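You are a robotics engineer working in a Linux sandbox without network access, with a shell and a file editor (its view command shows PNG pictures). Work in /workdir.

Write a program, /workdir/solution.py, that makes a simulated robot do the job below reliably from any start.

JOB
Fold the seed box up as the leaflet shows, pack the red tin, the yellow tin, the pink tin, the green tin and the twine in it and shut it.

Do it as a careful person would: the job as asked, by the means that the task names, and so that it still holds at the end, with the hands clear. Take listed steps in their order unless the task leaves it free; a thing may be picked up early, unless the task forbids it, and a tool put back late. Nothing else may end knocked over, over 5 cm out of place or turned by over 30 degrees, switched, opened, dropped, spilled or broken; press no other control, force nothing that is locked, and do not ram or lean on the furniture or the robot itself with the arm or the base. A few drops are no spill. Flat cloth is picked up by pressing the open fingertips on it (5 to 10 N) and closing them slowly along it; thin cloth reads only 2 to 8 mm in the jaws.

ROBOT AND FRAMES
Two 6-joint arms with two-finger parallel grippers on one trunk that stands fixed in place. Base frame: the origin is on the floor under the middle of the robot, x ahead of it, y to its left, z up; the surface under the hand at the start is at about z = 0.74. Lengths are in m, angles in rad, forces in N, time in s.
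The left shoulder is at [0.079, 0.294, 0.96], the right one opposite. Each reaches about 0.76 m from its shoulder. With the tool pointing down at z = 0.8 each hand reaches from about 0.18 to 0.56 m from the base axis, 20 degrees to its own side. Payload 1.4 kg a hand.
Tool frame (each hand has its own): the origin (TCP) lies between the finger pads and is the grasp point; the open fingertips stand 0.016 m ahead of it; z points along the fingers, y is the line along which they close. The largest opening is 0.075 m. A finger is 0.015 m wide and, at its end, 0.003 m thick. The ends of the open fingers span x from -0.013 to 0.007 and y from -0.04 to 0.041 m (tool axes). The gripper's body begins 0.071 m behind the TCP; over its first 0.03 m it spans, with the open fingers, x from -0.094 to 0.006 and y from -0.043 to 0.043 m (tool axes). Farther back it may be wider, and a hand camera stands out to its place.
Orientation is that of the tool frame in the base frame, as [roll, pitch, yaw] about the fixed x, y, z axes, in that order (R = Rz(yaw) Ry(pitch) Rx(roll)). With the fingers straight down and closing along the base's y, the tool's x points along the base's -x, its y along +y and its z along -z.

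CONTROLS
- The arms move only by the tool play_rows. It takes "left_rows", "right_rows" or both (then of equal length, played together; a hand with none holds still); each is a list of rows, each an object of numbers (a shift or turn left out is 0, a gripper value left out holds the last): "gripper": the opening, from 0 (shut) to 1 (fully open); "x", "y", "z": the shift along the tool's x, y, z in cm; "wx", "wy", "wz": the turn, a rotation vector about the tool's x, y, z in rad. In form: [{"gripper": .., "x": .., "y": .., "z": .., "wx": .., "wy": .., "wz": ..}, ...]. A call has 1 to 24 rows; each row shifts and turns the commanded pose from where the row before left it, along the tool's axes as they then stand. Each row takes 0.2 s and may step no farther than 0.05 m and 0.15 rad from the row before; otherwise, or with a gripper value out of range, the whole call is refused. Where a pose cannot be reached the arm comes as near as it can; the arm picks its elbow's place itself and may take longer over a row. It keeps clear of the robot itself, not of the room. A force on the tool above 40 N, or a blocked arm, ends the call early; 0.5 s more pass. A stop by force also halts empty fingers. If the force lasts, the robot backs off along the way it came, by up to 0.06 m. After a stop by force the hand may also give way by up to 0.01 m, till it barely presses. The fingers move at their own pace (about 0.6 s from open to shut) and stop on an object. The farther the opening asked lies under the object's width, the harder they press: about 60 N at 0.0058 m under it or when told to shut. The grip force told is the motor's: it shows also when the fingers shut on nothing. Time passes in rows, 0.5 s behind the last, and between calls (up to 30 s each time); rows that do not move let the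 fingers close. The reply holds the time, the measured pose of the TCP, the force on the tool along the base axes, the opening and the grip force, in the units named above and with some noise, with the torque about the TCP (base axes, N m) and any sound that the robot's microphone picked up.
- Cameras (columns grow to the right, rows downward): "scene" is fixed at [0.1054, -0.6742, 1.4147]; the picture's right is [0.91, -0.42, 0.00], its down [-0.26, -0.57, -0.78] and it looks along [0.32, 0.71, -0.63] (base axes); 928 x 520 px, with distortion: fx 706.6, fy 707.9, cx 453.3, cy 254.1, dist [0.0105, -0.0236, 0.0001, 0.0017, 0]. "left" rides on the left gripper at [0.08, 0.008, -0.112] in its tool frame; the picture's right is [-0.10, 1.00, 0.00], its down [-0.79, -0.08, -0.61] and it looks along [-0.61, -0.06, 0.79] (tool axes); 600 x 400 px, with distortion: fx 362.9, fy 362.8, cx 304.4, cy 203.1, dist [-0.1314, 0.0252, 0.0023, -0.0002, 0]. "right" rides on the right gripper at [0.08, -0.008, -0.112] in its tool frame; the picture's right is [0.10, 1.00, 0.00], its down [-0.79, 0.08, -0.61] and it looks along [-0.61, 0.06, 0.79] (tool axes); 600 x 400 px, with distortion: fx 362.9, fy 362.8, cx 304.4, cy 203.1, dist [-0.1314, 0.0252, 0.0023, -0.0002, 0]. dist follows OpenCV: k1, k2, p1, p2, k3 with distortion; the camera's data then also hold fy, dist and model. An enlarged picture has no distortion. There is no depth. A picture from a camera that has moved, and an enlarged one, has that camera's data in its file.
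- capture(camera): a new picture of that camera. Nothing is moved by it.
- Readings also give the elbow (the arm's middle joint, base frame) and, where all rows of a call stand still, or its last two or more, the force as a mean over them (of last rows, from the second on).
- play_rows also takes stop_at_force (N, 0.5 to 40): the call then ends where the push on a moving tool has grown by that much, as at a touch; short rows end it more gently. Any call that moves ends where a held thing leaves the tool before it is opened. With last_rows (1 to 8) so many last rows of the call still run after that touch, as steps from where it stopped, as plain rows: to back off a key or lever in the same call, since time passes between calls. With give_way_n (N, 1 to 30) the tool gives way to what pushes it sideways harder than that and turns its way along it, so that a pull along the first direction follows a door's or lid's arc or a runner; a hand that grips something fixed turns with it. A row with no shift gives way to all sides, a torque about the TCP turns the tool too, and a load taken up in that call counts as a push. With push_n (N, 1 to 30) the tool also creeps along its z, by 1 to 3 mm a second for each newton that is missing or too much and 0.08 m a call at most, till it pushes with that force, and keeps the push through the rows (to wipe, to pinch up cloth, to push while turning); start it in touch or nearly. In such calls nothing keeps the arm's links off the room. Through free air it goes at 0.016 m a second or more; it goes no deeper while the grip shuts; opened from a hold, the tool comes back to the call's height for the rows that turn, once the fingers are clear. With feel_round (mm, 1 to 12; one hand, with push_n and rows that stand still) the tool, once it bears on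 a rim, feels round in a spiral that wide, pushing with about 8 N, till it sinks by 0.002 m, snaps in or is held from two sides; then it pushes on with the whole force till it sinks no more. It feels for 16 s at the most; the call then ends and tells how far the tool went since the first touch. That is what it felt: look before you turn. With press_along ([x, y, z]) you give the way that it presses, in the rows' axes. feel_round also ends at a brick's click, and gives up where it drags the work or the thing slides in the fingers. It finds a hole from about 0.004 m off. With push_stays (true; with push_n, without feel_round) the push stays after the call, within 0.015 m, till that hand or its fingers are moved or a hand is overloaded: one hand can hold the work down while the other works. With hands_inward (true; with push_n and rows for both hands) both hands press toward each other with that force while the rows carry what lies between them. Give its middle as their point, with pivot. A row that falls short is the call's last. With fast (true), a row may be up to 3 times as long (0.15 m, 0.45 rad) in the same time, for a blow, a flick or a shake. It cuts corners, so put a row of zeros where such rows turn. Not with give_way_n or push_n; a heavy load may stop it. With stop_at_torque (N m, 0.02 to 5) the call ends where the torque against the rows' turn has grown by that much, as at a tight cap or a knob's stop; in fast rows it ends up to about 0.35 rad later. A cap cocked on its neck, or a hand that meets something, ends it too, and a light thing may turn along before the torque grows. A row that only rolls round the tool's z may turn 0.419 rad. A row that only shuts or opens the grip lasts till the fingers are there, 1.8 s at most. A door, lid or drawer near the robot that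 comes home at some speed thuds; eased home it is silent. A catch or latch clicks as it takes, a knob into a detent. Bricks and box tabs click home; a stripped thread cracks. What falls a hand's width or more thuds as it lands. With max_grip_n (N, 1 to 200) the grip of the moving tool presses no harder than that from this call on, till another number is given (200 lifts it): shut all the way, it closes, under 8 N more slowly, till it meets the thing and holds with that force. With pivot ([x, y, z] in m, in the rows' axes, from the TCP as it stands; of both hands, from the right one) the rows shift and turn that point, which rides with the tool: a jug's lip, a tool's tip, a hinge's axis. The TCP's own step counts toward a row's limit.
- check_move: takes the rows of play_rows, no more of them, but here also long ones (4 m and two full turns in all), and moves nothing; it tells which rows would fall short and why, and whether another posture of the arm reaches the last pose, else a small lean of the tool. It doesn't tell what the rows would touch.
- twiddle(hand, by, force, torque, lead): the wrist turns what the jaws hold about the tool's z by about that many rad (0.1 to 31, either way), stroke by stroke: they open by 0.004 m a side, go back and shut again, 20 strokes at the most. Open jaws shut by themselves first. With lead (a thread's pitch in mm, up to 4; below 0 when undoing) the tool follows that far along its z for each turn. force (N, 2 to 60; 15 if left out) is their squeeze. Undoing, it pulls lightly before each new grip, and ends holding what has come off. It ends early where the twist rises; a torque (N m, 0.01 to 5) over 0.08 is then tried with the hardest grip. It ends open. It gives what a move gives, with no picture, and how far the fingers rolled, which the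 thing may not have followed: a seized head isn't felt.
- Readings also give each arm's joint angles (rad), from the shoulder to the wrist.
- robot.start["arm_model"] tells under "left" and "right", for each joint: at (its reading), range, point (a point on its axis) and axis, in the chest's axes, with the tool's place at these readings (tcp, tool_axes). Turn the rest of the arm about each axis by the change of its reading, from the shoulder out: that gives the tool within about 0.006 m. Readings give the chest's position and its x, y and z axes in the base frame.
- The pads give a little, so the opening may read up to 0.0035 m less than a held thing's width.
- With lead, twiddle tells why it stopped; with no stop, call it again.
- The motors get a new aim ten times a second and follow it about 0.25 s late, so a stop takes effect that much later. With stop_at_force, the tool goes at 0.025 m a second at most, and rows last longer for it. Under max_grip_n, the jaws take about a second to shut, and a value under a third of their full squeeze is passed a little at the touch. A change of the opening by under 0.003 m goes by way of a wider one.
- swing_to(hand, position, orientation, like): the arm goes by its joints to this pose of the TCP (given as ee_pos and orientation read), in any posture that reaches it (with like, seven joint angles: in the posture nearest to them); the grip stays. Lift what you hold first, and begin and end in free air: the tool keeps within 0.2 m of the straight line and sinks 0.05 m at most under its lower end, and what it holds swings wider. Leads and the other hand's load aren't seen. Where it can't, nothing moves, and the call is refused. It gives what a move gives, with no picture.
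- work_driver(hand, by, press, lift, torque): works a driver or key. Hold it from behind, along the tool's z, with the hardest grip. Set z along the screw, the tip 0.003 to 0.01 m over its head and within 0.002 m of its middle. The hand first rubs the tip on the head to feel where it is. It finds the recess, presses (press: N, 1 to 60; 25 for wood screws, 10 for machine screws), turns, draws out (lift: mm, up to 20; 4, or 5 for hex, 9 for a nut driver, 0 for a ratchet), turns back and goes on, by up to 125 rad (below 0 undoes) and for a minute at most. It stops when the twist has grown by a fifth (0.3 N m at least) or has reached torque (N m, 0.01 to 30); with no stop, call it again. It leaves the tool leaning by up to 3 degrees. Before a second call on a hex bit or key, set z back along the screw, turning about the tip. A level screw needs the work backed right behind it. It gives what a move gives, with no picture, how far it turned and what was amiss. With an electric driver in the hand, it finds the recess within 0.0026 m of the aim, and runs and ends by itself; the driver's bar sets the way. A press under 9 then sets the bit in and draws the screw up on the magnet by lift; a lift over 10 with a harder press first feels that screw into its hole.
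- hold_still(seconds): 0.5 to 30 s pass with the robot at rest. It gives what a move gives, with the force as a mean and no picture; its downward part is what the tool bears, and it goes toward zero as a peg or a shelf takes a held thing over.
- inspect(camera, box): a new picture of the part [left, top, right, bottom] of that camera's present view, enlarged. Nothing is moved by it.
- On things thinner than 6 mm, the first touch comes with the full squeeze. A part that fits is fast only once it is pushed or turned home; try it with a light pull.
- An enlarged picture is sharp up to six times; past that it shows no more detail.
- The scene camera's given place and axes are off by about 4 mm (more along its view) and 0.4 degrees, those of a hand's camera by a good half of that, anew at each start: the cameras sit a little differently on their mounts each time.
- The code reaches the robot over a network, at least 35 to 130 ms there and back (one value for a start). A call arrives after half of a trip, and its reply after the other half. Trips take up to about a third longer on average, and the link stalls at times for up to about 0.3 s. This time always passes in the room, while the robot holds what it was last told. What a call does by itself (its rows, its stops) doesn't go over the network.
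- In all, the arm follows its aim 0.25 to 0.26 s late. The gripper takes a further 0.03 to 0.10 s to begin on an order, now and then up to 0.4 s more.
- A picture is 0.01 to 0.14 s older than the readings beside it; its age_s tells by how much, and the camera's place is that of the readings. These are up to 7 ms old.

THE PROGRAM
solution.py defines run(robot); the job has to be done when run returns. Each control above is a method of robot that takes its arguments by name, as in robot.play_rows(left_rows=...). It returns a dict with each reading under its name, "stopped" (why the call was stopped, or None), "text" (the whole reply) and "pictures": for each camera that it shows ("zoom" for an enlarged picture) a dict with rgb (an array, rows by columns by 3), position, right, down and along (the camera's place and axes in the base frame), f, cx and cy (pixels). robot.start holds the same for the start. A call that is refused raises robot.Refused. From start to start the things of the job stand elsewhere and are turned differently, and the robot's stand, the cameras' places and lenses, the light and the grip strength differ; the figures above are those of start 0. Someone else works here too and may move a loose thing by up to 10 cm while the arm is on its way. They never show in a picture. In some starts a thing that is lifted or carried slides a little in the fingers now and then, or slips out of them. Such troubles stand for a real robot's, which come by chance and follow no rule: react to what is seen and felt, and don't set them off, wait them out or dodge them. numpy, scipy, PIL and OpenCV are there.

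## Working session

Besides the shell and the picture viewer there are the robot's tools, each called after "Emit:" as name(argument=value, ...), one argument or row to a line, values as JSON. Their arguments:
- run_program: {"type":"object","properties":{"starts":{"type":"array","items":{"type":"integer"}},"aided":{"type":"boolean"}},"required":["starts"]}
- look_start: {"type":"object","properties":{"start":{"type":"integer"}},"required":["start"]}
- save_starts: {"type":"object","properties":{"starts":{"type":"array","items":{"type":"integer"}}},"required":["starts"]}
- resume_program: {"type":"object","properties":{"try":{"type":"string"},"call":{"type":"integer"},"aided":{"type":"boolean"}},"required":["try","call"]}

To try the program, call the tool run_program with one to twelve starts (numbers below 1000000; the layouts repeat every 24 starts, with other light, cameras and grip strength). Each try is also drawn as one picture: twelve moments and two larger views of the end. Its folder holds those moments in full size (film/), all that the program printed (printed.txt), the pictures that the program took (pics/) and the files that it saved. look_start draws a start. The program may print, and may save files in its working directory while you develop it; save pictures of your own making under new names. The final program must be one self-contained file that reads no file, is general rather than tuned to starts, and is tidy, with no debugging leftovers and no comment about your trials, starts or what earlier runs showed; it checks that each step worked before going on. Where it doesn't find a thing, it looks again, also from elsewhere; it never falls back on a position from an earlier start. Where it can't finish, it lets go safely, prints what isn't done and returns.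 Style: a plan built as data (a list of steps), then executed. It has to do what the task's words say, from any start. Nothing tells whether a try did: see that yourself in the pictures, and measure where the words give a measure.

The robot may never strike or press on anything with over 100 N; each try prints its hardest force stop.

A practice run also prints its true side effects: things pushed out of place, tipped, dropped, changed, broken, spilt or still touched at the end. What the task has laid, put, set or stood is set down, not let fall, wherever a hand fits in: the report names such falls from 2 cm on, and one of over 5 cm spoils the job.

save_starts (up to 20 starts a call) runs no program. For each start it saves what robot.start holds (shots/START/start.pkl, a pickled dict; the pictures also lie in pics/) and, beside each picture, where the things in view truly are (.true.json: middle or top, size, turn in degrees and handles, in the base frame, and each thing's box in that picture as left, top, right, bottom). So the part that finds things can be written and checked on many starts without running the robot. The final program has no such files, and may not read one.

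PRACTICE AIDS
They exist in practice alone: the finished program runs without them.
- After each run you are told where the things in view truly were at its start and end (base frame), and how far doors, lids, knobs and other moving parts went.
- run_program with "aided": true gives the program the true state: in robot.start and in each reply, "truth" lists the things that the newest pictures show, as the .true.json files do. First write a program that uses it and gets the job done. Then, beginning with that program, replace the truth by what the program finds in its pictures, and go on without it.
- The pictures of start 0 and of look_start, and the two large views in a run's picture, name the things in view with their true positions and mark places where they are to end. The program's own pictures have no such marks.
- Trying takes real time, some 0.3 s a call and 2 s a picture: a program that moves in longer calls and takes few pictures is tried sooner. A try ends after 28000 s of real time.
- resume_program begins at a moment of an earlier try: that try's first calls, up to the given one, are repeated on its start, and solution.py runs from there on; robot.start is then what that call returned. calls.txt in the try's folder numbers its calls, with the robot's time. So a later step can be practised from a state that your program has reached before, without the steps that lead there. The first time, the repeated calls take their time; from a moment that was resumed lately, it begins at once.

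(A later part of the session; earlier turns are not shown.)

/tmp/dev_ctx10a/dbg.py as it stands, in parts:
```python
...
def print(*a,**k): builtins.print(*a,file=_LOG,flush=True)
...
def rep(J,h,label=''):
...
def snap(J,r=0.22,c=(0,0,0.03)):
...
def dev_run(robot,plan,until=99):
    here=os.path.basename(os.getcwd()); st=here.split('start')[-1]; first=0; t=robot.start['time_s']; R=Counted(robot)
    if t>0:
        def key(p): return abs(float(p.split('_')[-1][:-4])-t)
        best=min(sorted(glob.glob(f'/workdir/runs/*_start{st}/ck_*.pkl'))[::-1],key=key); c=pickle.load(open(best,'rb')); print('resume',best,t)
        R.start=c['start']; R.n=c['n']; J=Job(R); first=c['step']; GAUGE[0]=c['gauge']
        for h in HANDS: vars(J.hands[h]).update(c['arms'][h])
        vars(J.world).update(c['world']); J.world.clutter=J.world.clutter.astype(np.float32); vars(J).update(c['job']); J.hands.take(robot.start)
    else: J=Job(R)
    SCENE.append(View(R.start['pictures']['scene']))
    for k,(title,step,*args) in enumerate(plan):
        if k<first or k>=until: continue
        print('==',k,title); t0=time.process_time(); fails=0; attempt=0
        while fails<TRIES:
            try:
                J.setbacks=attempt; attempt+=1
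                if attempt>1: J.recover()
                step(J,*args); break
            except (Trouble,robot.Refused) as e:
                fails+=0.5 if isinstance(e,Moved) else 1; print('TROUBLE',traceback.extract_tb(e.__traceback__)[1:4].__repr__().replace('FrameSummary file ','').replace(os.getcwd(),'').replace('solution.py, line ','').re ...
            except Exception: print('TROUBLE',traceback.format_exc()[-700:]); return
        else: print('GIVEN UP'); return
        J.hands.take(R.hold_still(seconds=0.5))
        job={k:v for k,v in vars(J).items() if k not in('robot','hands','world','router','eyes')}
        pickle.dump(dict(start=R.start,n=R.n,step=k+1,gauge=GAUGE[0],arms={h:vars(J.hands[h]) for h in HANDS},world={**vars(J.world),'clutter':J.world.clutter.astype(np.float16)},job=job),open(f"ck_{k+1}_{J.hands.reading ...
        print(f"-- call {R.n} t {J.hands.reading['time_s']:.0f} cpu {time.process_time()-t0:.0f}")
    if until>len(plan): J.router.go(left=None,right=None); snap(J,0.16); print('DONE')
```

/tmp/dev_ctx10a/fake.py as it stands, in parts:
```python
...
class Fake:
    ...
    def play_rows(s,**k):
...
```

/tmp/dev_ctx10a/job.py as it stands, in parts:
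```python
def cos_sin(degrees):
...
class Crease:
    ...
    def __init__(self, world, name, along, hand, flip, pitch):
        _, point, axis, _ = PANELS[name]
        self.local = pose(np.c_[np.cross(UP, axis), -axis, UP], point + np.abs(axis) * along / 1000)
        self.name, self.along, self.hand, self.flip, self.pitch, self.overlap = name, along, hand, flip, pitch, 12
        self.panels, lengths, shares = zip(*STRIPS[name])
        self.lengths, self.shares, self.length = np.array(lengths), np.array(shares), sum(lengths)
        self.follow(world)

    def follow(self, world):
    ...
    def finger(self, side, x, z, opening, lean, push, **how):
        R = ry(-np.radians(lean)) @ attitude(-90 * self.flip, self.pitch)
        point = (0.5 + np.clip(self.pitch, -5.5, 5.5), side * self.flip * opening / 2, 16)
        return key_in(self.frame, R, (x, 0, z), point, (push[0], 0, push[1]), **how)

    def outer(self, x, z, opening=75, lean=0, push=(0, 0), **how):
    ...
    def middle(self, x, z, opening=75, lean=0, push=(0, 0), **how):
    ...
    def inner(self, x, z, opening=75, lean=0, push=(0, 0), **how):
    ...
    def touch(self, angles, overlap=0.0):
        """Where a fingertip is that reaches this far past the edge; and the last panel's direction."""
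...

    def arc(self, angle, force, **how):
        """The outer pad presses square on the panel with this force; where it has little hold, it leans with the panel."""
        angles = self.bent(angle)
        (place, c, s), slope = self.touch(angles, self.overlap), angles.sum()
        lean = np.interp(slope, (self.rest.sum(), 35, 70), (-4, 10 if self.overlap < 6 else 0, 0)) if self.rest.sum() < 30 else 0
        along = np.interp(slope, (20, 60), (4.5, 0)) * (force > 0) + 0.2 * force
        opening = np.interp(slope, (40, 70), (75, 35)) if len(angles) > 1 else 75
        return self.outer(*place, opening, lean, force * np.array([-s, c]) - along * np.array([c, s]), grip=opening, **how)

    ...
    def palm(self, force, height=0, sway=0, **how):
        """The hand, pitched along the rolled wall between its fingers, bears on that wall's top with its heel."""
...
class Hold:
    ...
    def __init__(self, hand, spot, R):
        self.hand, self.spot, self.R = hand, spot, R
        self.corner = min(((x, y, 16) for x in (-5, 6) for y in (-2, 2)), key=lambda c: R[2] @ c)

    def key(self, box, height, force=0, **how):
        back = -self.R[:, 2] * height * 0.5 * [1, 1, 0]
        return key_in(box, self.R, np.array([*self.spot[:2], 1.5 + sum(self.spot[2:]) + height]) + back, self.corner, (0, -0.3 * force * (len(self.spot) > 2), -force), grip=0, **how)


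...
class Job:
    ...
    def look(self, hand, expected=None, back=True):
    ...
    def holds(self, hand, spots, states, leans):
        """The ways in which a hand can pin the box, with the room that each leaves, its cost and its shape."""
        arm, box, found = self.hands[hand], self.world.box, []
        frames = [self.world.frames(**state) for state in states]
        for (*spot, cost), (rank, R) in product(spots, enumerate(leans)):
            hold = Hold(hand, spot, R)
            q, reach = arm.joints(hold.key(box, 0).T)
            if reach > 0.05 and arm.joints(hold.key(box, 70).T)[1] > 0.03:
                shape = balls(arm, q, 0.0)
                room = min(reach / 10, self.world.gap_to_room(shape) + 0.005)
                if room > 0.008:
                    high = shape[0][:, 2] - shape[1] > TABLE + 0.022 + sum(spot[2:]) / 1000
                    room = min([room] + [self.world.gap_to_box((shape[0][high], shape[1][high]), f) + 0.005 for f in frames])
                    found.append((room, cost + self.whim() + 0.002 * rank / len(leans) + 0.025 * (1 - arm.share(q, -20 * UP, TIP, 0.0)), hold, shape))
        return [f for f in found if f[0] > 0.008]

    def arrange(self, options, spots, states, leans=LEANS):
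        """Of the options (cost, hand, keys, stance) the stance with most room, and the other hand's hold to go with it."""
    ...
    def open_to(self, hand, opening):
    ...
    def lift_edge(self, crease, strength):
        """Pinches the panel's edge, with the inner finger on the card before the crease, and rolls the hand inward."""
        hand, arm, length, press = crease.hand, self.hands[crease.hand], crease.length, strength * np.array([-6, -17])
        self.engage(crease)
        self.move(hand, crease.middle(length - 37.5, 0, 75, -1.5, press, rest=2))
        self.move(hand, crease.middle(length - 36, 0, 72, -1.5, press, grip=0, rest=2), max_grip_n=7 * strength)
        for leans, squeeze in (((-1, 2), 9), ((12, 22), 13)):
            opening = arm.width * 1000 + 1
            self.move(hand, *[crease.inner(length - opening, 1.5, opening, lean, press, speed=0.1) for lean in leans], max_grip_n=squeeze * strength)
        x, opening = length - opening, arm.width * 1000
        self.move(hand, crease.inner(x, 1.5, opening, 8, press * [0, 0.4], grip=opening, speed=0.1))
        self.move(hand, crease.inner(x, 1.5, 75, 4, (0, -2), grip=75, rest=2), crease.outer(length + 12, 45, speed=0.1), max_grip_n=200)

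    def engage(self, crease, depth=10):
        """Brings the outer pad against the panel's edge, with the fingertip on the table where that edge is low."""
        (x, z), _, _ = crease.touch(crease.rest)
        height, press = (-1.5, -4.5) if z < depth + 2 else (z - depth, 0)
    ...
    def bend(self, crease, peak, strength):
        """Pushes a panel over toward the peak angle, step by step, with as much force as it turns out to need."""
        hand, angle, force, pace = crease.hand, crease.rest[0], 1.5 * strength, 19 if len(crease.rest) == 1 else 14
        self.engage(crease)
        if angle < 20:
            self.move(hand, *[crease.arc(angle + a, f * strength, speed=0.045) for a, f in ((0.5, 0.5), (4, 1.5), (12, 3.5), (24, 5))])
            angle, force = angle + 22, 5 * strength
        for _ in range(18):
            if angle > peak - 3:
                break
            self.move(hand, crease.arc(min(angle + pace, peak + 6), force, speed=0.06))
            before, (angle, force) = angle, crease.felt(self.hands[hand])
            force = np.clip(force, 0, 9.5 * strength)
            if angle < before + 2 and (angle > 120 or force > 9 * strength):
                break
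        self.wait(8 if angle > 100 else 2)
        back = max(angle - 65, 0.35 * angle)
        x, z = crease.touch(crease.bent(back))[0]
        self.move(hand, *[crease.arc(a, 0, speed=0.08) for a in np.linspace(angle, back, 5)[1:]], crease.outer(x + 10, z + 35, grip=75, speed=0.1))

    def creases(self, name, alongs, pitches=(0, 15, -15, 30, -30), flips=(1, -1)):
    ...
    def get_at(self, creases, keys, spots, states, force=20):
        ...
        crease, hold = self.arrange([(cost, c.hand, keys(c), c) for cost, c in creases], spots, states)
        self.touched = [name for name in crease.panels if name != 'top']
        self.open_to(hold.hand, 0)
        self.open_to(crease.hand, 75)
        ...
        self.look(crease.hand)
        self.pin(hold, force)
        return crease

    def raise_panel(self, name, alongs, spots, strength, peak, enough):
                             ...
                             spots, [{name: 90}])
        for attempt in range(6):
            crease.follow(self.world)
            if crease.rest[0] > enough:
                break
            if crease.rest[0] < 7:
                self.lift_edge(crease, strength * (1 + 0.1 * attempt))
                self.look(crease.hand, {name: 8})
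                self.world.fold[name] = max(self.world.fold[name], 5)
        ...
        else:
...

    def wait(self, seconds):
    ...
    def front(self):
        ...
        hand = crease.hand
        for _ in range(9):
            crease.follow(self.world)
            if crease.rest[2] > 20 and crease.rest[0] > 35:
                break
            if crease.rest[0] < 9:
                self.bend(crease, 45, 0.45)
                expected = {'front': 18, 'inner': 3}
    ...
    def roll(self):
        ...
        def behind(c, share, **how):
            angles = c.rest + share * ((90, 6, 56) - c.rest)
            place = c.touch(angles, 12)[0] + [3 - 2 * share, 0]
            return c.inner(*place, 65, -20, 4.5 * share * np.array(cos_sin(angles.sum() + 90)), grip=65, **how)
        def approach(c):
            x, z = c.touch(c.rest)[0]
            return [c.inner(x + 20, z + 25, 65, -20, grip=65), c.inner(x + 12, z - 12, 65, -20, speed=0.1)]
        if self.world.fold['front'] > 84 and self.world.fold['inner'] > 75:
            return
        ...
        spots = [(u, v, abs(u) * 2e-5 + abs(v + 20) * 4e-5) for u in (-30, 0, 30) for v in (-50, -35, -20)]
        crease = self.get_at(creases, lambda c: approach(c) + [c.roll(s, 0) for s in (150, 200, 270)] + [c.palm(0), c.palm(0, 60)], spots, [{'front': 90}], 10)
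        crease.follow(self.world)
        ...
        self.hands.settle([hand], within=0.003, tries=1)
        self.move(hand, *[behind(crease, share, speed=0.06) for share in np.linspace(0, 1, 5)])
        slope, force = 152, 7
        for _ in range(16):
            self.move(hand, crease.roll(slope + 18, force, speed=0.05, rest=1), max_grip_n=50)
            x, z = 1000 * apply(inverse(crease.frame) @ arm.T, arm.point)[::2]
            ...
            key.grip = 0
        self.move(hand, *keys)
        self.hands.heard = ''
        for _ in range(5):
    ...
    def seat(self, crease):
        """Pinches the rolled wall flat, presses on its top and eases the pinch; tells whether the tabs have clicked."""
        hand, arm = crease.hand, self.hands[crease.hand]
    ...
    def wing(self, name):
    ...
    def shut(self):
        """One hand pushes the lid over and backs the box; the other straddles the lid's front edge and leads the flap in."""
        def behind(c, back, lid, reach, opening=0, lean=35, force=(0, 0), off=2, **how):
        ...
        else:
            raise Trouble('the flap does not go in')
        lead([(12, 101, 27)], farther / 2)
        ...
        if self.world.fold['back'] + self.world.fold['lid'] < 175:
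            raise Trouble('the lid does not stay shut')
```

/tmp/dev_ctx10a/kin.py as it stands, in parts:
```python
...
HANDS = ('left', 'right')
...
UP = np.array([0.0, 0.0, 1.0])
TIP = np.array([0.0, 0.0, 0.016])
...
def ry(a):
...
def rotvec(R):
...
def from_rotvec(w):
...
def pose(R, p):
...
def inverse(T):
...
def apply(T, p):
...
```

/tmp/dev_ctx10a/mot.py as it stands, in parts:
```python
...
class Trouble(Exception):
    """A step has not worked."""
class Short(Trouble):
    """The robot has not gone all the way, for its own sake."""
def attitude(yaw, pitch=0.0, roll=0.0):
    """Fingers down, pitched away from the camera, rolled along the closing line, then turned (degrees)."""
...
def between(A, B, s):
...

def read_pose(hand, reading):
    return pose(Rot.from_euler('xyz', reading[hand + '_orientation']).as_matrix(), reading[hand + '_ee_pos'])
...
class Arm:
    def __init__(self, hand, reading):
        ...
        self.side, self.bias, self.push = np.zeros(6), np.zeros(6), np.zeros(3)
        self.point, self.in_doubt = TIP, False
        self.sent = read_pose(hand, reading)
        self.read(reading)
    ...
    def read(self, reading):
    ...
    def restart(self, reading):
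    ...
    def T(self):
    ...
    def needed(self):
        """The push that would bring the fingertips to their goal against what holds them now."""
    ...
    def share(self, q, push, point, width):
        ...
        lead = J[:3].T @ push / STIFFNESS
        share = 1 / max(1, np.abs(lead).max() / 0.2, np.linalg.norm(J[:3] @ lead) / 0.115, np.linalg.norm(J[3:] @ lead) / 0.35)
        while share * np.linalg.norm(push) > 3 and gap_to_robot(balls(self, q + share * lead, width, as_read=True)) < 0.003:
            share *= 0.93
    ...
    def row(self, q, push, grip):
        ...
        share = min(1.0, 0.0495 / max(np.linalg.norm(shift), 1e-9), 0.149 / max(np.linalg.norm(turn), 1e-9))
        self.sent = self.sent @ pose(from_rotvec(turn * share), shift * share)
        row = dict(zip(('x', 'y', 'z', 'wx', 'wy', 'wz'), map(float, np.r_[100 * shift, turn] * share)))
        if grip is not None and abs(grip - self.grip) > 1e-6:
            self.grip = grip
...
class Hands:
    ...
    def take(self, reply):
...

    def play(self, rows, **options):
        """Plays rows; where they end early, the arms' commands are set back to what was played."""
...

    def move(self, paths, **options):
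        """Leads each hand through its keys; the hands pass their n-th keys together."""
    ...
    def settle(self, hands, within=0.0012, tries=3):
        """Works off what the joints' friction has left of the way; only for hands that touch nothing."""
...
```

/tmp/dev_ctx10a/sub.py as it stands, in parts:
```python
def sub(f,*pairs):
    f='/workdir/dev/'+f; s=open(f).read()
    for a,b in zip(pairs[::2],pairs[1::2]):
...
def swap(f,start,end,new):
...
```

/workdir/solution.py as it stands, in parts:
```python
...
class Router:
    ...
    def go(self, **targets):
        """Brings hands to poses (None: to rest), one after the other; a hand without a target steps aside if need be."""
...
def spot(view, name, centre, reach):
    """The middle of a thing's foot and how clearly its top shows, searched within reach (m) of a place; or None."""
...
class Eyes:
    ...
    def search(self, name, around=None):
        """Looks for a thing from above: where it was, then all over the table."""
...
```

```bash
cd /workdir; cat dev/sub.py; cat > /tmp/e1.py <<'E'
import sys; sys.path.insert(0,'/workdir/dev')
from sub import *
import os; os.chdir('/workdir/dev')
sub('mot.py','''def read_pose(hand''','''def as_row(step):
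    return dict(zip(('x', 'y', 'z', 'wx', 'wy', 'wz'), map(float, np.r_[100 * step[:3, 3], rotvec(step[:3, :3])])))


def read_pose(hand''',
'''        self.point, self.in_doubt = TIP, False
''','''        self.point, self.in_doubt, self.daring = TIP, False, 1.0
''',
'''        share = 1 / max(1, np.abs(lead).max() / 0.2, np.linalg.norm(J[:3] @ lead) / 0.115, np.linalg.norm(J[3:] @ lead) / 0.35)
''','''        share = 1 / max(1, max(np.abs(lead).max() / 0.2, np.linalg.norm(J[:3] @ lead) / 0.107, np.linalg.norm(J[3:] @ lead) / 0.35) / self.daring)
''',
'''        self.sent = self.sent @ pose(from_rotvec(turn * share), shift * share)
        row = dict(zip(('x', 'y', 'z', 'wx', 'wy', 'wz'), map(float, np.r_[100 * shift, turn] * share)))
''','''        step = pose(from_rotvec(turn * share), shift * share)
        self.sent, row = self.sent @ step, as_row(step)
''')
swap('mot.py','    def play(self','    def move(self','''    def play(self, rows, loose=False, **options):
        """Plays rows; where they end early, the arms' commands are set back to what was played.

        With loose, card that slides out from between the fingers is no reason to end."""
        while any(rows.values()):
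            reply = self.robot.play_rows(**{h + '_rows': [row for row, _ in r[:24]] for h, r in rows.items()}, **options)
            self.take(reply)
            played, trouble = 24, reply['stopped'] or ''.join(line for line in reply['text'].split('\\n') if 'short by' in line)
            if trouble:
                last = re.search(r'row (\\d+)', trouble)
                played = int(last[1]) if last else 1
                for hand, part in rows.items():
                    vars(self[hand]).update(part[:played][-1][1], in_doubt=True)
                if not reply['stopped']:
                    raise Short(trouble)
                if not (loose and 'held thing' in trouble):
                    for hand, arm in self.arm.items():
                        arm.restart(reply)
                        arm.daring = max(0.7, arm.daring - 0.07 * ('blocked' in trouble and hand in trouble))
                    raise Trouble(trouble)
                self.resume(reply)
            rows = {h: r[played:] for h, r in rows.items()}

    def resume(self, reply):
        """Gives both arms back the commands that a stop has taken from them."""
        rows = {}
        for hand, arm in self.arm.items():
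            poses = [between(read_pose(hand, reply), arm.sent, s) for s in np.linspace(0, 1, 5)]
            rows[hand] = [(as_row(inverse(A) @ B), {}) for A, B in zip(poses, poses[1:])]
        if DEV: print('RESUMED')
        self.play(rows, loose=True)

''')
sub('job.py',
'''self.name, self.along, self.hand, self.flip, self.pitch, self.overlap = name, along, hand, flip, pitch, 12
''','''self.name, self.along, self.hand, self.flip, self.pitch = name, along, hand, flip, pitch
        self.overlap, self.skew = 12, 0.0
''',
'''R = ry(-np.radians(lean)) @ attitude(-90 * self.flip, self.pitch)''','''R = ry(-np.radians(lean + self.skew)) @ attitude(-90 * self.flip, self.pitch)''',
'''    def arc(self, angle, force, **how):''','''    def arc(self, angle, force, bite=4.5, **how):''',
'''along = np.interp(slope, (20, 60), (4.5, 0))''','''along = np.interp(slope, (20, 60), (bite, 0))''',
'''        self.hand, self.spot, self.R = hand, spot, R
''','''        self.hand, self.spot, self.R, self.against = hand, spot, R, np.zeros(3)
''',
'''np.array([*self.spot[:2], 1.5 + sum(self.spot[2:]) + height]) + back, self.corner, (0, -0.3 * force * (len(self.spot) > 2), -force), grip=0, **how)''',
'''np.array([*self.spot, 1.5 + height]) + back, self.corner, force * (0.2 * self.against - UP), grip=0, **how)''',
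'''TABLE + 0.022 + sum(spot[2:]) / 1000''','''TABLE + 0.022''',
'''        self.engage(crease)
        self.move(hand, crease.middle(length - 37.5, 0, 75, -1.5, press, rest=2))
        self.move(hand, crease.middle(length - 36, 0, 72, -1.5, press, grip=0, rest=2), max_grip_n=7 * strength)
        for leans, squeeze in (((-1, 2), 9), ((12, 22), 13)):
            opening = arm.width * 1000 + 1
            self.move(hand, *[crease.inner(length - opening, 1.5, opening, lean, press, speed=0.1) for lean in leans], max_grip_n=squeeze * strength)
''','''        self.engage(crease)
        for _ in range(3):
            self.move(hand, crease.middle(length - 37.5, 0, 75, -2, press, rest=2))
            miss = np.degrees(np.arcsin(crease.flip * arm.T[2, 1])) + 2 - crease.skew
            crease.skew = np.clip(crease.skew + miss, -6, 6)
            if DEV: print('level', round(miss, 1))
            if abs(miss) < 1:
                break
        self.move(hand, crease.middle(length - 36, 0, 72, -2, press, grip=0, rest=2), max_grip_n=7 * strength)
        for leans, squeeze in (((-2, 0), 10), ((2, 4), 13), ((12, 22), 13)):
            opening = arm.width * 1000 + 1
            self.move(hand, *[crease.inner(length - opening, 1.5, opening, lean, press, speed=0.1) for lean in leans], max_grip_n=squeeze * strength, loose=True)
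''',
'''1.5, opening, 8, press * [0, 0.4], grip=opening, speed=0.1))''','''1.5, opening, 8, press * [0, 0.4], grip=opening, speed=0.1), loose=True)''',
'''        hand, angle, force, pace = crease.hand, crease.rest[0], 1.5 * strength, 19 if len(crease.rest) == 1 else 14
''','''        hand, angle, force, pace = crease.hand, crease.rest[0], 1.5 * strength, 19 if len(crease.rest) == 1 else 14
        bite = min(8.5, 19 * strength)
''',
'''crease.arc(angle + a, f * strength, speed=0.045)''','''crease.arc(angle + a, f * strength, bite, speed=0.045)''',
'''crease.arc(min(angle + pace, peak + 6), force, speed=0.06)''','''crease.arc(min(angle + pace, peak + 6), force, 0.8 * bite, speed=0.06)''',
'''        self.touched = [name for name in crease.panels if name != 'top']
''','''        self.touched, hold.against = [name for name in crease.panels if name != 'top'], crease.local[:3, 0]
''',
'''        for attempt in range(6):
            crease.follow(self.world)
            if crease.rest[0] > enough:
                break
''','''        for attempt in range(6):
            crease.follow(self.world)
            if crease.rest[0] > enough:
                break
            if crease.rest[0] < 7 and attempt > 2:
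                raise Trouble(f'the {name} does not lift')
''',
'''        for _ in range(9):
            crease.follow(self.world)
            if crease.rest[2] > 20 and crease.rest[0] > 35:
                break
            if crease.rest[0] < 9:
''','''        for attempt in range(7):
            crease.follow(self.world)
            if crease.rest[2] > 20 and crease.rest[0] > 35:
                break
            if crease.rest[0] < 9:
                if attempt > 3:
                    raise Trouble('the front wall does not lift')
''',
# roll
'''            angles = c.rest + share * ((90, 6, 56) - c.rest)
''','''            angles = c.rest + share * ((90, 6, max(56, c.rest[1:].sum())) - c.rest)
''',
'''            return [c.inner(x + 20, z + 25, 65, -20, grip=65), c.inner(x + 12, z - 12, 65, -20, speed=0.1)]
''','''            if curled:
                return [c.outer(62, 75, 75, -20, grip=75), c.outer(50, 30, 75, -20, speed=0.1)]
            return [c.inner(x + 20, z + 25, 65, -20, grip=65), c.inner(x + 12, z - 12, 65, -20, speed=0.1)]

        def upright(c):
            if curled:
                keys = [c.outer(*c.touch((a, 0, 0), -0)[0] * 0.42, 75, -20, (-f, 0), speed=0.06) for a, f in zip(np.linspace(c.rest[0], 90, 5), (0, 1, 2, 3, 4))]
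                return keys + [c.outer(1.5, 45, 50, -20, (-4, 0), grip=50, rest=2)]
            return [behind(c, share, speed=0.06) for share in np.linspace(0, 1, 5)]
        curled = self.world.fold['top'] + self.world.fold['inner'] > 80
''',
'''c.touch((a, 0, 0), -0)[0] * 0.42''','''45 * np.array(cos_sin(a - 2))''',
'''[c.palm(0), c.palm(0, 60)]''','''[c.palm(0), c.middle(-3.5, 75)]''',
'''        self.move(hand, *[behind(crease, share, speed=0.06) for share in np.linspace(0, 1, 5)])
        slope, force = 152, 7
''','''        self.move(hand, *upright(crease))
        slope, force = 185 if curled else 152, 7
''',
'''speed=0.05, rest=1), max_grip_n=50)''','''speed=0.05, rest=1), max_grip_n=50, loose=True)''',
'''        self.move(hand, *keys)
        self.hands.heard = \'\'''','''        self.hands.heard = \'\'
        self.move(hand, *keys, loose=True)''',
'''        self.move(hand, crease.palm(26, grip=18, rest=4), max_grip_n=12)
        self.move(hand, crease.palm(3, grip=45, rest=2), crease.palm(0, 60, speed=0.1), max_grip_n=200)
''','''        self.move(hand, crease.palm(26, grip=18, rest=4), max_grip_n=12, loose=True)
        self.move(hand, crease.palm(3, grip=45, rest=2), crease.middle(-3.5, 75, speed=0.1), max_grip_n=200, loose=True)
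''',
'''self.world.fold.update(front=60, top=40, inner=75)''','''self.world.fold.update(front=52, top=27, inner=70)''',
'''    def palm(self, force, height=0, sway=0, **how):''','''    def palm(self, force, sway=0, **how):''',
'''np.array([-3.2, 0, 17]) - height * R[:, 2], push''','''(-3.2, 0, 17), push''',
)
swap('job.py','    def seat(self','    def wing(self','''    def seat(self, crease):
        """Pinches the rolled wall flat, presses on its top and eases the pinch; tells whether the tabs have clicked."""
        move = partial(self.move, crease.hand, loose=True)
        move(crease.middle(-3.5, 17, 10, push=(0, -3), grip=0, speed=0.06, rest=6), max_grip_n=55)
        opening = 1000 * self.hands[crease.hand].width + 3
        move(crease.middle(1.5 - opening / 2, 17, opening, push=(0, -4), grip=opening, rest=3))
        move(crease.palm(4, speed=0.05, rest=1), crease.palm(10, rest=1), crease.palm(18, rest=1), crease.palm(26, rest=4))
        for squeeze in (0, 35, 8, 0, 35, 0):
            if 'click' in self.hands.heard:
                return True
            if squeeze:
                move(crease.palm(27, grip=0, rest=7), max_grip_n=squeeze)
            else:
                move(*[crease.palm(27, sway, grip=14, rest=2) for sway in (4, -4, 4, -4, 0)])
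        if 'click' not in self.hands.heard:
            move(crease.palm(3, grip=14, rest=2))
        return 'click' in self.hands.heard

''')
sub('job.py','(0, 35, 8, 0, 35, 0)','(35, 0) * 3')
sub('kin.py','from itertools','from functools import partial\nfrom itertools')
s=open('job.py').read(); s=s[:s.index('    def shut(self)')]
s+='''    def shut(self):
        """One hand pushes the lid over and backs the box; the other straddles the lid's front edge and leads the flap in."""
        self.touched = ['back', 'lid', 'flap']
        rear, _ = self.arrange([(cost, c.hand, c.over_lid() + [c.behind_lid(*k) for k in LID_WAY[::2]], c)
                                for cost, c in self.creases('back', (0, 25, -25)) if c.hand == 'right'], [], [])
        fore, _ = self.arrange([(cost, c.hand, [c.on_rim(0), c.on_rim(70), c.astride(40, 62, 10, 30), c.astride(14, 108), c.flush(0)], c)
                                for cost, c in self.creases('front', (0, 25, -25)) if c.hand == 'left'], [], [])
        for hand in HANDS:
            self.open_to(hand, 0)
        self.router.go(left=fore.on_rim(70).T, right=rear.over_lid()[0].T)
        self.look('right')
        for crease in (rear, fore):
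            crease.follow(self.world)
        self.swing_lid(rear, fore)
        self.tuck_flap(rear, fore)
        self.wait(5)
        self.look('left', {'back': 90, 'lid': 90}, back=False)
        if self.world.fold['back'] + self.world.fold['lid'] < 175:
            raise Trouble('the lid does not stay shut')

    def swing_lid(self, rear, fore):
        """Pins the front wall and pushes the lid over, low down, so that the back wall stands before the wings come in."""
        self.move('left', fore.on_rim(20, speed=0.1), fore.on_rim(6, speed=0.04))
        self.hands.settle(['left'], within=0.002, tries=2)
        self.move('left', fore.on_rim(-1, speed=0.015), fore.on_rim(-1, 3, rest=1), fore.on_rim(-1, 6), fore.on_rim(-1, 12, rest=1))
        start = rear.rest[:2]
        self.move('right', *rear.over_lid(), *[rear.behind_lid(*start + s * ((56, 34) - start), 130, speed=0.08) for s in np.linspace(0, 1, 5)])
        for k in LID_WAY:
            self.move('right', rear.behind_lid(*k, speed=0.06), loose=True)
        self.move('left', fore.on_rim(-1, 5), fore.on_rim(0, rest=1), fore.on_rim(20, speed=0.08), fore.middle(70, 110, 0, -35), fore.astride(40, 62, 10, 50))
        self.world.fold['back'] = 90
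        self.look('left', {'lid': 50, 'flap': self.world.fold['flap']})
        for crease in (rear, fore):
            crease.follow(self.world)

    def tuck_flap(self, rear, fore):
        """Holds the lid down with one finger, bends the flap in with the other, and presses the lid flush with the front wall."""
        move, left = partial(self.move, loose=True), self.hands['left']
        slope, flap = 90 - self.world.fold['lid'], self.world.fold['flap']
        x, z = 1000 * apply(inverse(rear.frame) @ self.hands['right'].T, self.hands['right'].point)[::2]
        opening = np.clip((1.5 - x) / cos_sin(50)[0], 30, 70)

        def backing(height, force, down=0, off=0, **how):
            return rear.outer(1.5 + off, height, opening, -50, (-force, -down), grip=opening, **how)
        move('right', backing(z - opening * cos_sin(50)[1], 1, 5, rest=2))
        move('left', fore.astride(slope, flap, 10, 8, speed=0.08))
        self.hands.settle(['left'], within=0.002, tries=2)
        move('left', *[fore.astride(s, flap, 10, push=(0, -f), speed=0.04) for s, f in zip(np.linspace(slope, 26, 4), (0, 0.5, 1, 1.5))])
        move('right', backing(43, 1, speed=0.04, rest=1))
        snap(self, 0.16)
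        for deepest in (108, 114, 120):
            down = 1.5
            for s, f, force in ((26, flap, 0), (25, 80, 0.8), (24, 95, 1.5), (23, deepest, 2.2), (19, deepest, 2.2), (14, deepest - 3, 2.2), (14, deepest - 3, 2.2)):
                self.hands.move({'left': [fore.astride(s, f, push=(-force, -down), speed=0.03, rest=1)], 'right': [backing(43, force + 1)]}, loose=True)
                down = np.clip(0.3 - left.needed()[2], 1, down + 1.2)
                rep(self, 'left'); rep(self, 'right')
            if (left.tip - apply(left.goal, TIP))[2] < 0.0045:
                break
            self.hands.move({'left': [fore.astride(24, 95, push=(-1, -1), speed=0.04), fore.astride(26, flap, 6, push=(0, -1), rest=2)], 'right': [backing(43, 1)]}, loose=True)
        else:
            raise Trouble('the flap does not go in')
        snap(self, 0.16)
        self.hands.move({'left': [fore.astride(13, 92, 1, push=(0, -down), speed=0.06), fore.flush(12, down, 42, -12, speed=0.08), fore.flush(9, down, 40, rest=1)],
                         'right': [backing(43, 1.5)]}, loose=True)
        rep(self, 'left'); rep(self, 'right')
        for s, force in ((4, 4), (0, 6), (0, 9)):
            move('left', fore.flush(s, force, speed=0.04, rest=2))
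        snap(self, 0.16)
        self.wait(4)
        self.hands.move({'left': [fore.flush(0, 3), fore.flush(0, rest=1), fore.middle(-22, 125, speed=0.06)],
                         'right': [backing(43, 0, rest=1), backing(50, 0, off=14), backing(110, 0, off=34)]}, loose=True)
'''
open('job.py','w').write(s)
sub('job.py','''    def felt(self, arm):''','''    def behind_lid(self, back, lid, reach, opening=0, lean=35, push=(0, 0), off=2, **how):
        """At the back wall's crease: the inner fingertip is behind the lid, so far from its hinge."""
        place = 51.2 * direction(back) + reach * direction(back + lid) + (1.5 + off) * direction(back + lid - 90)
        return self.inner(*place, opening, -lean, push, grip=opening, **how)

    def over_lid(self):
        return [self.behind_lid(*self.rest[:2], reach, 0, 30, off=off) for reach, off in ((200, 0), (175, 22), (130, 18))]

    def on_rim(self, height, force=0, **how):
        """At the front wall's crease: the shut fingers bear on that wall's top from outside."""
        return self.middle(-3 + 0.5 * height, 54 + height, 0, -42, (-0.3 * force, -force), grip=0, **how)

    def astride(self, slope, flap, gap=0, height=0, **how):
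        """The inner fingertip is on the lid at this slope, and the outer one on the flap at this angle to it, or a gap away."""
        edge = LID_HINGE + [0, height] + 143.2 * direction(slope)
        on_lid = edge - 30 * direction(slope) + 1.5 * direction(slope + 90)
        x, z = edge + 31 * direction(slope - flap) + (1.5 + gap) * direction(slope - flap + 90) - on_lid
        return self.inner(*on_lid, np.hypot(x, z), np.degrees(np.arctan2(z, x)), grip=np.hypot(x, z), **how)

    def flush(self, slope, force=0, opening=36, lean=3, **how):
        """The inner fingertip presses on the lid till the outer one meets the front wall's top."""
        return self.inner(*LID_HINGE + [0, 1.5] + 113 * direction(slope), opening, lean, (0, -force), grip=opening, **how)

    def felt(self, arm):''',
'''def key_in(F''','''def direction(degrees):
    return np.array(cos_sin(degrees))


def key_in(F''',
'''STRIPS['flap'] = (('flap', 43.5, 1.0),)
''','''LID_HINGE = np.array([-153.2, 51.2])
# The finger's way behind the lid: angles of back wall and lid, distance from the hinge, opening, lean and push.
LID_WAY = ((54, 28, 95, 30, 42, (-1, -0.8)), (51, 26, 60, 50, 48, (-2, -1.5)), (49, 24, 30, 52, 50, (-3, -2.5)), (62, 24, 24, 56, 50, (-3.5, -1.5)),
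           (76, 24, 22, 56, 50, (-4, -1)), (88, 24, 22, 56, 50, (-4, -1.5)), (90, 34, 28, 56, 50, (-3.5, -2.5)), (90, 45, 35, 56, 50, (-3, -3.5)),
           (90, 56, 38, 56, 50, (-2, -5.5)), (90, 56, 40, 56, 50, (-1, -5.5)))
''')
s=open('job.py').read()
import re
s=re.sub(r'np\.array\(cos_sin\(([^()]*(?:\([^()]*\)[^()]*)*)\)\)',lambda m:'direction(%s)'%m[1] if m[1]!='degrees' else m[0],s)
open('job.py','w').write(s)
sub('dbg.py',"if k not in('robot','hands','world','router','eyes')","if k not in('robot','hands','world','router','eyes','hold')","TRIES=3","TRIES=4")
E
python3 /tmp/e1.py && dev/mk d1 && grep -n "direction\b" dev/job.py | head -30 | cut -c1-170; grep -c RESUMED solution.py
```

```text
def sub(f,*pairs):
    f='/workdir/dev/'+f; s=open(f).read()
    for a,b in zip(pairs[::2],pairs[1::2]):
        assert a in s,(f,a); s=s.replace(a,b)
    open(f,'w').write(s)
def swap(f,start,end,new):
    f='/workdir/dev/'+f; s=open(f).read(); i=s.index(start); j=len(s) if end is None else s.index(end,i+1)
    open(f,'w').write(s[:i]+new+s[j:])
5:def direction(degrees):
68:        """Where a fingertip is that reaches this far past the edge; and the last panel's direction."""
88:        place = self.lengths[:-1].sum() * direction(angle) + (self.lengths[-1] - 18) * direction(slope)
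89:        return self.middle(*place, 3, slope - 90, force * direction(angle - 90), **how)
108:        place = 51.2 * direction(back) + reach * direction(back + lid) + (1.5 + off) * direction(back + lid - 90)
120:        edge = LID_HINGE + [0, height] + 143.2 * direction(slope)
121:        on_lid = edge - 30 * direction(slope) + 1.5 * direction(slope + 90)
122:        x, z = edge + 31 * direction(slope - flap) + (1.5 + gap) * direction(slope - flap + 90) - on_lid
127:        return self.inner(*LID_HINGE + [0, 1.5] + 113 * direction(slope), opening, lean, (0, -force), grip=opening, **how)
497:            return c.inner(*place, 65, -20, 4.5 * share * direction(angles.sum() + 90), grip=65, **how)
507:                keys = [c.outer(*45 * direction(a - 2), 75, -20, (-f, 0), speed=0.06) for a, f in zip(np.linspace(c.rest[0], 90, 5), (0, 1, 2, 3, 4))]
1
```

```bash
cd /workdir; ls dev; wc -c dev/*.py solution.py; cat dev/mk; cat dev/d1.py; cat dev/plan.py; cat dev/dbg.py
```

```text
box.py
cam.py
d1.py
d2.py
d3.py
d4.py
dbg.py
dry.py
drysum.py
dv.py
eyes.py
fake.py
fakehook.py
flat.py
g1.py
goods.py
job.py
kin.py
lg
maps.pkl
mk
mon.py
mot.py
off.py
old
p1.py
p2.py
p3.py
p4.py
p5.py
p6.py
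plan.py
reg.py
scan.py
sm
sub.py
track.py
tt.py
world.py
  2444 dev/box.py
  1579 dev/cam.py
    36 dev/d1.py
  2736 dev/d2.py
    63 dev/d3.py
  1753 dev/d4.py
  6028 dev/dbg.py
  1286 dev/dry.py
   631 dev/drysum.py
  1997 dev/dv.py
 10763 dev/eyes.py
  1778 dev/fake.py
   743 dev/fakehook.py
  8653 dev/flat.py
  1270 dev/g1.py
  5073 dev/goods.py
 48231 dev/job.py
  3567 dev/kin.py
   708 dev/mon.py
 12765 dev/mot.py
   522 dev/off.py
  1309 dev/p1.py
  1476 dev/p2.py
  1878 dev/p3.py
  2313 dev/p4.py
   823 dev/p5.py
  1314 dev/p6.py
   733 dev/plan.py
  1210 dev/reg.py
  1101 dev/scan.py
   349 dev/sub.py
 14694 dev/track.py
   854 dev/tt.py
  6399 dev/world.py
120991 solution.py
268070 total
#!/bin/bash
cd /workdir/dev; for f in kin cam box mot world flat track goods eyes job plan dbg "$@"; do cat $f.py; echo; echo; done > ../solution.py; python3 -m py_compile ../solution.py
def run(robot): dev_run(robot,PLAN)
PLAN = [
    ('find the flat box and the goods', Job.survey),
    ('far side up', Job.side, 'far side'),
    ('slide the box to where its walls can be folded', Job.place, 'walls'),
    ('near side up', Job.side, 'near side'),
    *[(name + ' in', Job.ear, name) for name in ('far front ear', 'near front ear', 'far back ear', 'near back ear')],
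    ('front wall up', Job.front),
    ('inner wall rolled over the ears', Job.roll),
    ('near wing up', Job.wing, 'near wing'),
    ('slide the box to where its lid can be folded', Job.place, 'lid'),
    ('far wing up', Job.wing, 'far wing'),
    ('lid flap up', Job.flap),
    *[('pack the ' + name, Job.pack, name) for name in GOODS],
    ('lid over and flap tucked in', Job.shut),
]
import pickle, time, builtins, os, glob, traceback
TRIES=4; DEV=True
_LOG=open('log.txt','w')
def print(*a,**k): builtins.print(*a,file=_LOG,flush=True)
np.set_printoptions(precision=1, suppress=True, linewidth=200)
TNAMES={'left side':'far side','right side':'near side','left front ear':'far front ear','left back ear':'far back ear','right front ear':'near front ear','right back ear':'near back ear','front wall':'front','wall top':'top','inner wall':'inner','back wall':'back','lid':'lid','lid flap':'flap','left lid wing':'far wing','right lid wing':'near wing'}
short=lambda n:n if ' ' not in n else ''.join(w[0] for w in n.split()).upper()
LAST={}; GAUGE=[np.eye(4)]
def true_folds(r): return {TNAMES[t['name'][9:]]:t['now'] for t in r.get('truth') or [] if t['name'].startswith('seed box') and t['name'][9:] in TNAMES}
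def true_box(r):
    b={t['name']:t for t in r.get('truth') or []}.get('seed box')
    return None if b is None else box_frame(b['centre'][0],b['centre'][1],np.radians(b['yaw']-180))
def tr(r):
    out=[]; T={t['name']:t for t in r.get('truth') or []}; b=T.get('seed box')
    if b:
        s=f"box {b['centre'][0]*1000:.0f} {b['centre'][1]*1000:.0f} {b['yaw']%360-180:.0f}"+(f" tilt {b['tilt']}" if b['tilt'] else '')
        if LAST.get('box')!=s: out.append(s); LAST['box']=s
    for n,a in true_folds(r).items():
        if abs(LAST.get(n,0)-a)>1.0: out.append(f"{short(n)}={a:.0f}"); LAST[n]=a
    for n in GOODS:
        if n in T:
            c=np.array(T[n]['centre'])*1000
            if n in LAST and np.abs(c-LAST[n]).max()>2.5: out.append(f"{n.split()[0]} {c.round().astype(int)}"+(f" tilt {T[n]['tilt']}" if T[n]['tilt']>3 else '')); LAST[n]=c
            LAST.setdefault(n,c)
    return ' '.join(out)
def rep(J,h,label=''):
    H=J.hands; B=J.world.box; a=H[h]; t=apply(inverse(B)@a.T,a.point)*1000; g=apply(inverse(B)@a.goal,a.point)*1000
    f=lambda v:' '.join(f'{x:.0f}' for x in v).replace('-0 ','0 ')
    print(f"[{H.reading['time_s']:.0f}]{label} {h[0].upper()} {f(t)} e {f(t-g)} w{a.width*1000:.1f}/{H.reading[h+'_finger_force']:.0f} n {f(B[:3,:3].T@a.needed())} |",tr(H.reading),*[l for l in H.reading['text'].split('\n') if 'click' in l or 'thud' in l])
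def keep(E,view,reply):
    E.reply=reply; v=copy.copy(view); n=len(glob.glob('v*.pkl'))
    pickle.dump(dict(view=vars(v),box=E.world.box,fold=dict(E.world.fold),true_box=true_box(reply),true_fold=true_folds(reply),truth=reply.get('truth'),time=E.hands.reading['time_s'],errors={h:E.hands[h].error for h in HANDS}),open(f'v{n:03}.pkl','wb'))
def report_survey(E,n):
    b=true_box(E.reply)
    if b is not None: GAUGE[0]=E.world.box@inverse(b); e=inverse(b)@E.world.box; print('survey',n,'shots; gauge',(1000*e[:2,3]).round(1),np.degrees(yaw_of(e)).round(1),tr(E.reply))
def report_look(E):
    r=E.reply; b=true_box(r); s=''
    if b is not None: e=inverse(GAUGE[0]@b)@E.world.box; s=f'err {1000*e[0,3]:.0f} {1000*e[1,3]:.0f} {np.degrees(yaw_of(e)):.0f}'
    print(f"look v{len(glob.glob('v*.pkl'))-1}",s,*[f'{short(n)}:{E.world.fold[n]:.0f}/{a:.0f}' for n,a in true_folds(r).items() if abs(E.world.fold[n]-a)>3.5],'|',tr(r))
def report_good(E,name,seen):
    t={t['name']:t for t in E.reply.get('truth') or []}.get(name)
    print(f"good v{len(glob.glob('v*.pkl'))-1}",name,seen and round(float(seen[1]),2),t and seen and (1000*(seen[0]-apply(GAUGE[0],t['centre']))[:2]).round(),'|',tr(E.reply))
def snap(J,r=0.22,c=(0,0,0.03)):
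    v=SCENE[0]; p=apply(J.world.box,c); u=v.project(p); k=r*v.f[0]/np.linalg.norm(p-v.T[:3,3])
    try: J.robot.inspect(camera='scene',box=[int(max(0,u[0]-k)),int(max(0,u[1]-k*.56)),int(min(927,u[0]+k)),int(min(519,u[1]+k*.56))])
    except Exception: pass
SCENE=[]
class Counted:
    def __init__(s,robot,n=0): s.r=robot; s.n=n; s.start=robot.start; s.Refused=robot.Refused
    def __getattr__(s,k):
        def f(**a): s.n+=1; return getattr(s.r,k)(**a)
        return f
def dev_run(robot,plan,until=99):
    here=os.path.basename(os.getcwd()); st=here.split('start')[-1]; first=0; t=robot.start['time_s']; R=Counted(robot)
    if t>0:
        def key(p): return abs(float(p.split('_')[-1][:-4])-t)
        best=min(sorted(glob.glob(f'/workdir/runs/*_start{st}/ck_*.pkl'))[::-1],key=key); c=pickle.load(open(best,'rb')); print('resume',best,t)
        R.start=c['start']; R.n=c['n']; J=Job(R); first=c['step']; GAUGE[0]=c['gauge']
        for h in HANDS: vars(J.hands[h]).update(c['arms'][h])
        vars(J.world).update(c['world']); J.world.clutter=J.world.clutter.astype(np.float32); vars(J).update(c['job']); J.hands.take(robot.start)
    else: J=Job(R)
    SCENE.append(View(R.start['pictures']['scene']))
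    for k,(title,step,*args) in enumerate(plan):
        if k<first or k>=until: continue
        print('==',k,title); t0=time.process_time(); fails=0; attempt=0
        while fails<TRIES:
            try:
                J.setbacks=attempt; attempt+=1
                if attempt>1: J.recover()
                step(J,*args); break
            except (Trouble,robot.Refused) as e:
                fails+=0.5 if isinstance(e,Moved) else 1; print('TROUBLE',traceback.extract_tb(e.__traceback__)[1:4].__repr__().replace('FrameSummary file ','').replace(os.getcwd(),'').replace('solution.py, line ','').replace('/','')[-120:],str(e)[:200],'|',tr(J.hands.reading)); snap(J)
            except Exception: print('TROUBLE',traceback.format_exc()[-700:]); return
        else: print('GIVEN UP'); return
        J.hands.take(R.hold_still(seconds=0.5))
        job={k:v for k,v in vars(J).items() if k not in('robot','hands','world','router','eyes','hold')}
        pickle.dump(dict(start=R.start,n=R.n,step=k+1,gauge=GAUGE[0],arms={h:vars(J.hands[h]) for h in HANDS},world={**vars(J.world),'clutter':J.world.clutter.astype(np.float16)},job=job),open(f"ck_{k+1}_{J.hands.reading['time_s']}.pkl",'wb'))
        print(f"-- call {R.n} t {J.hands.reading['time_s']:.0f} cpu {time.process_time()-t0:.0f}")
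    if until>len(plan): J.router.go(left=None,right=None); snap(J,0.16); print('DONE')
```

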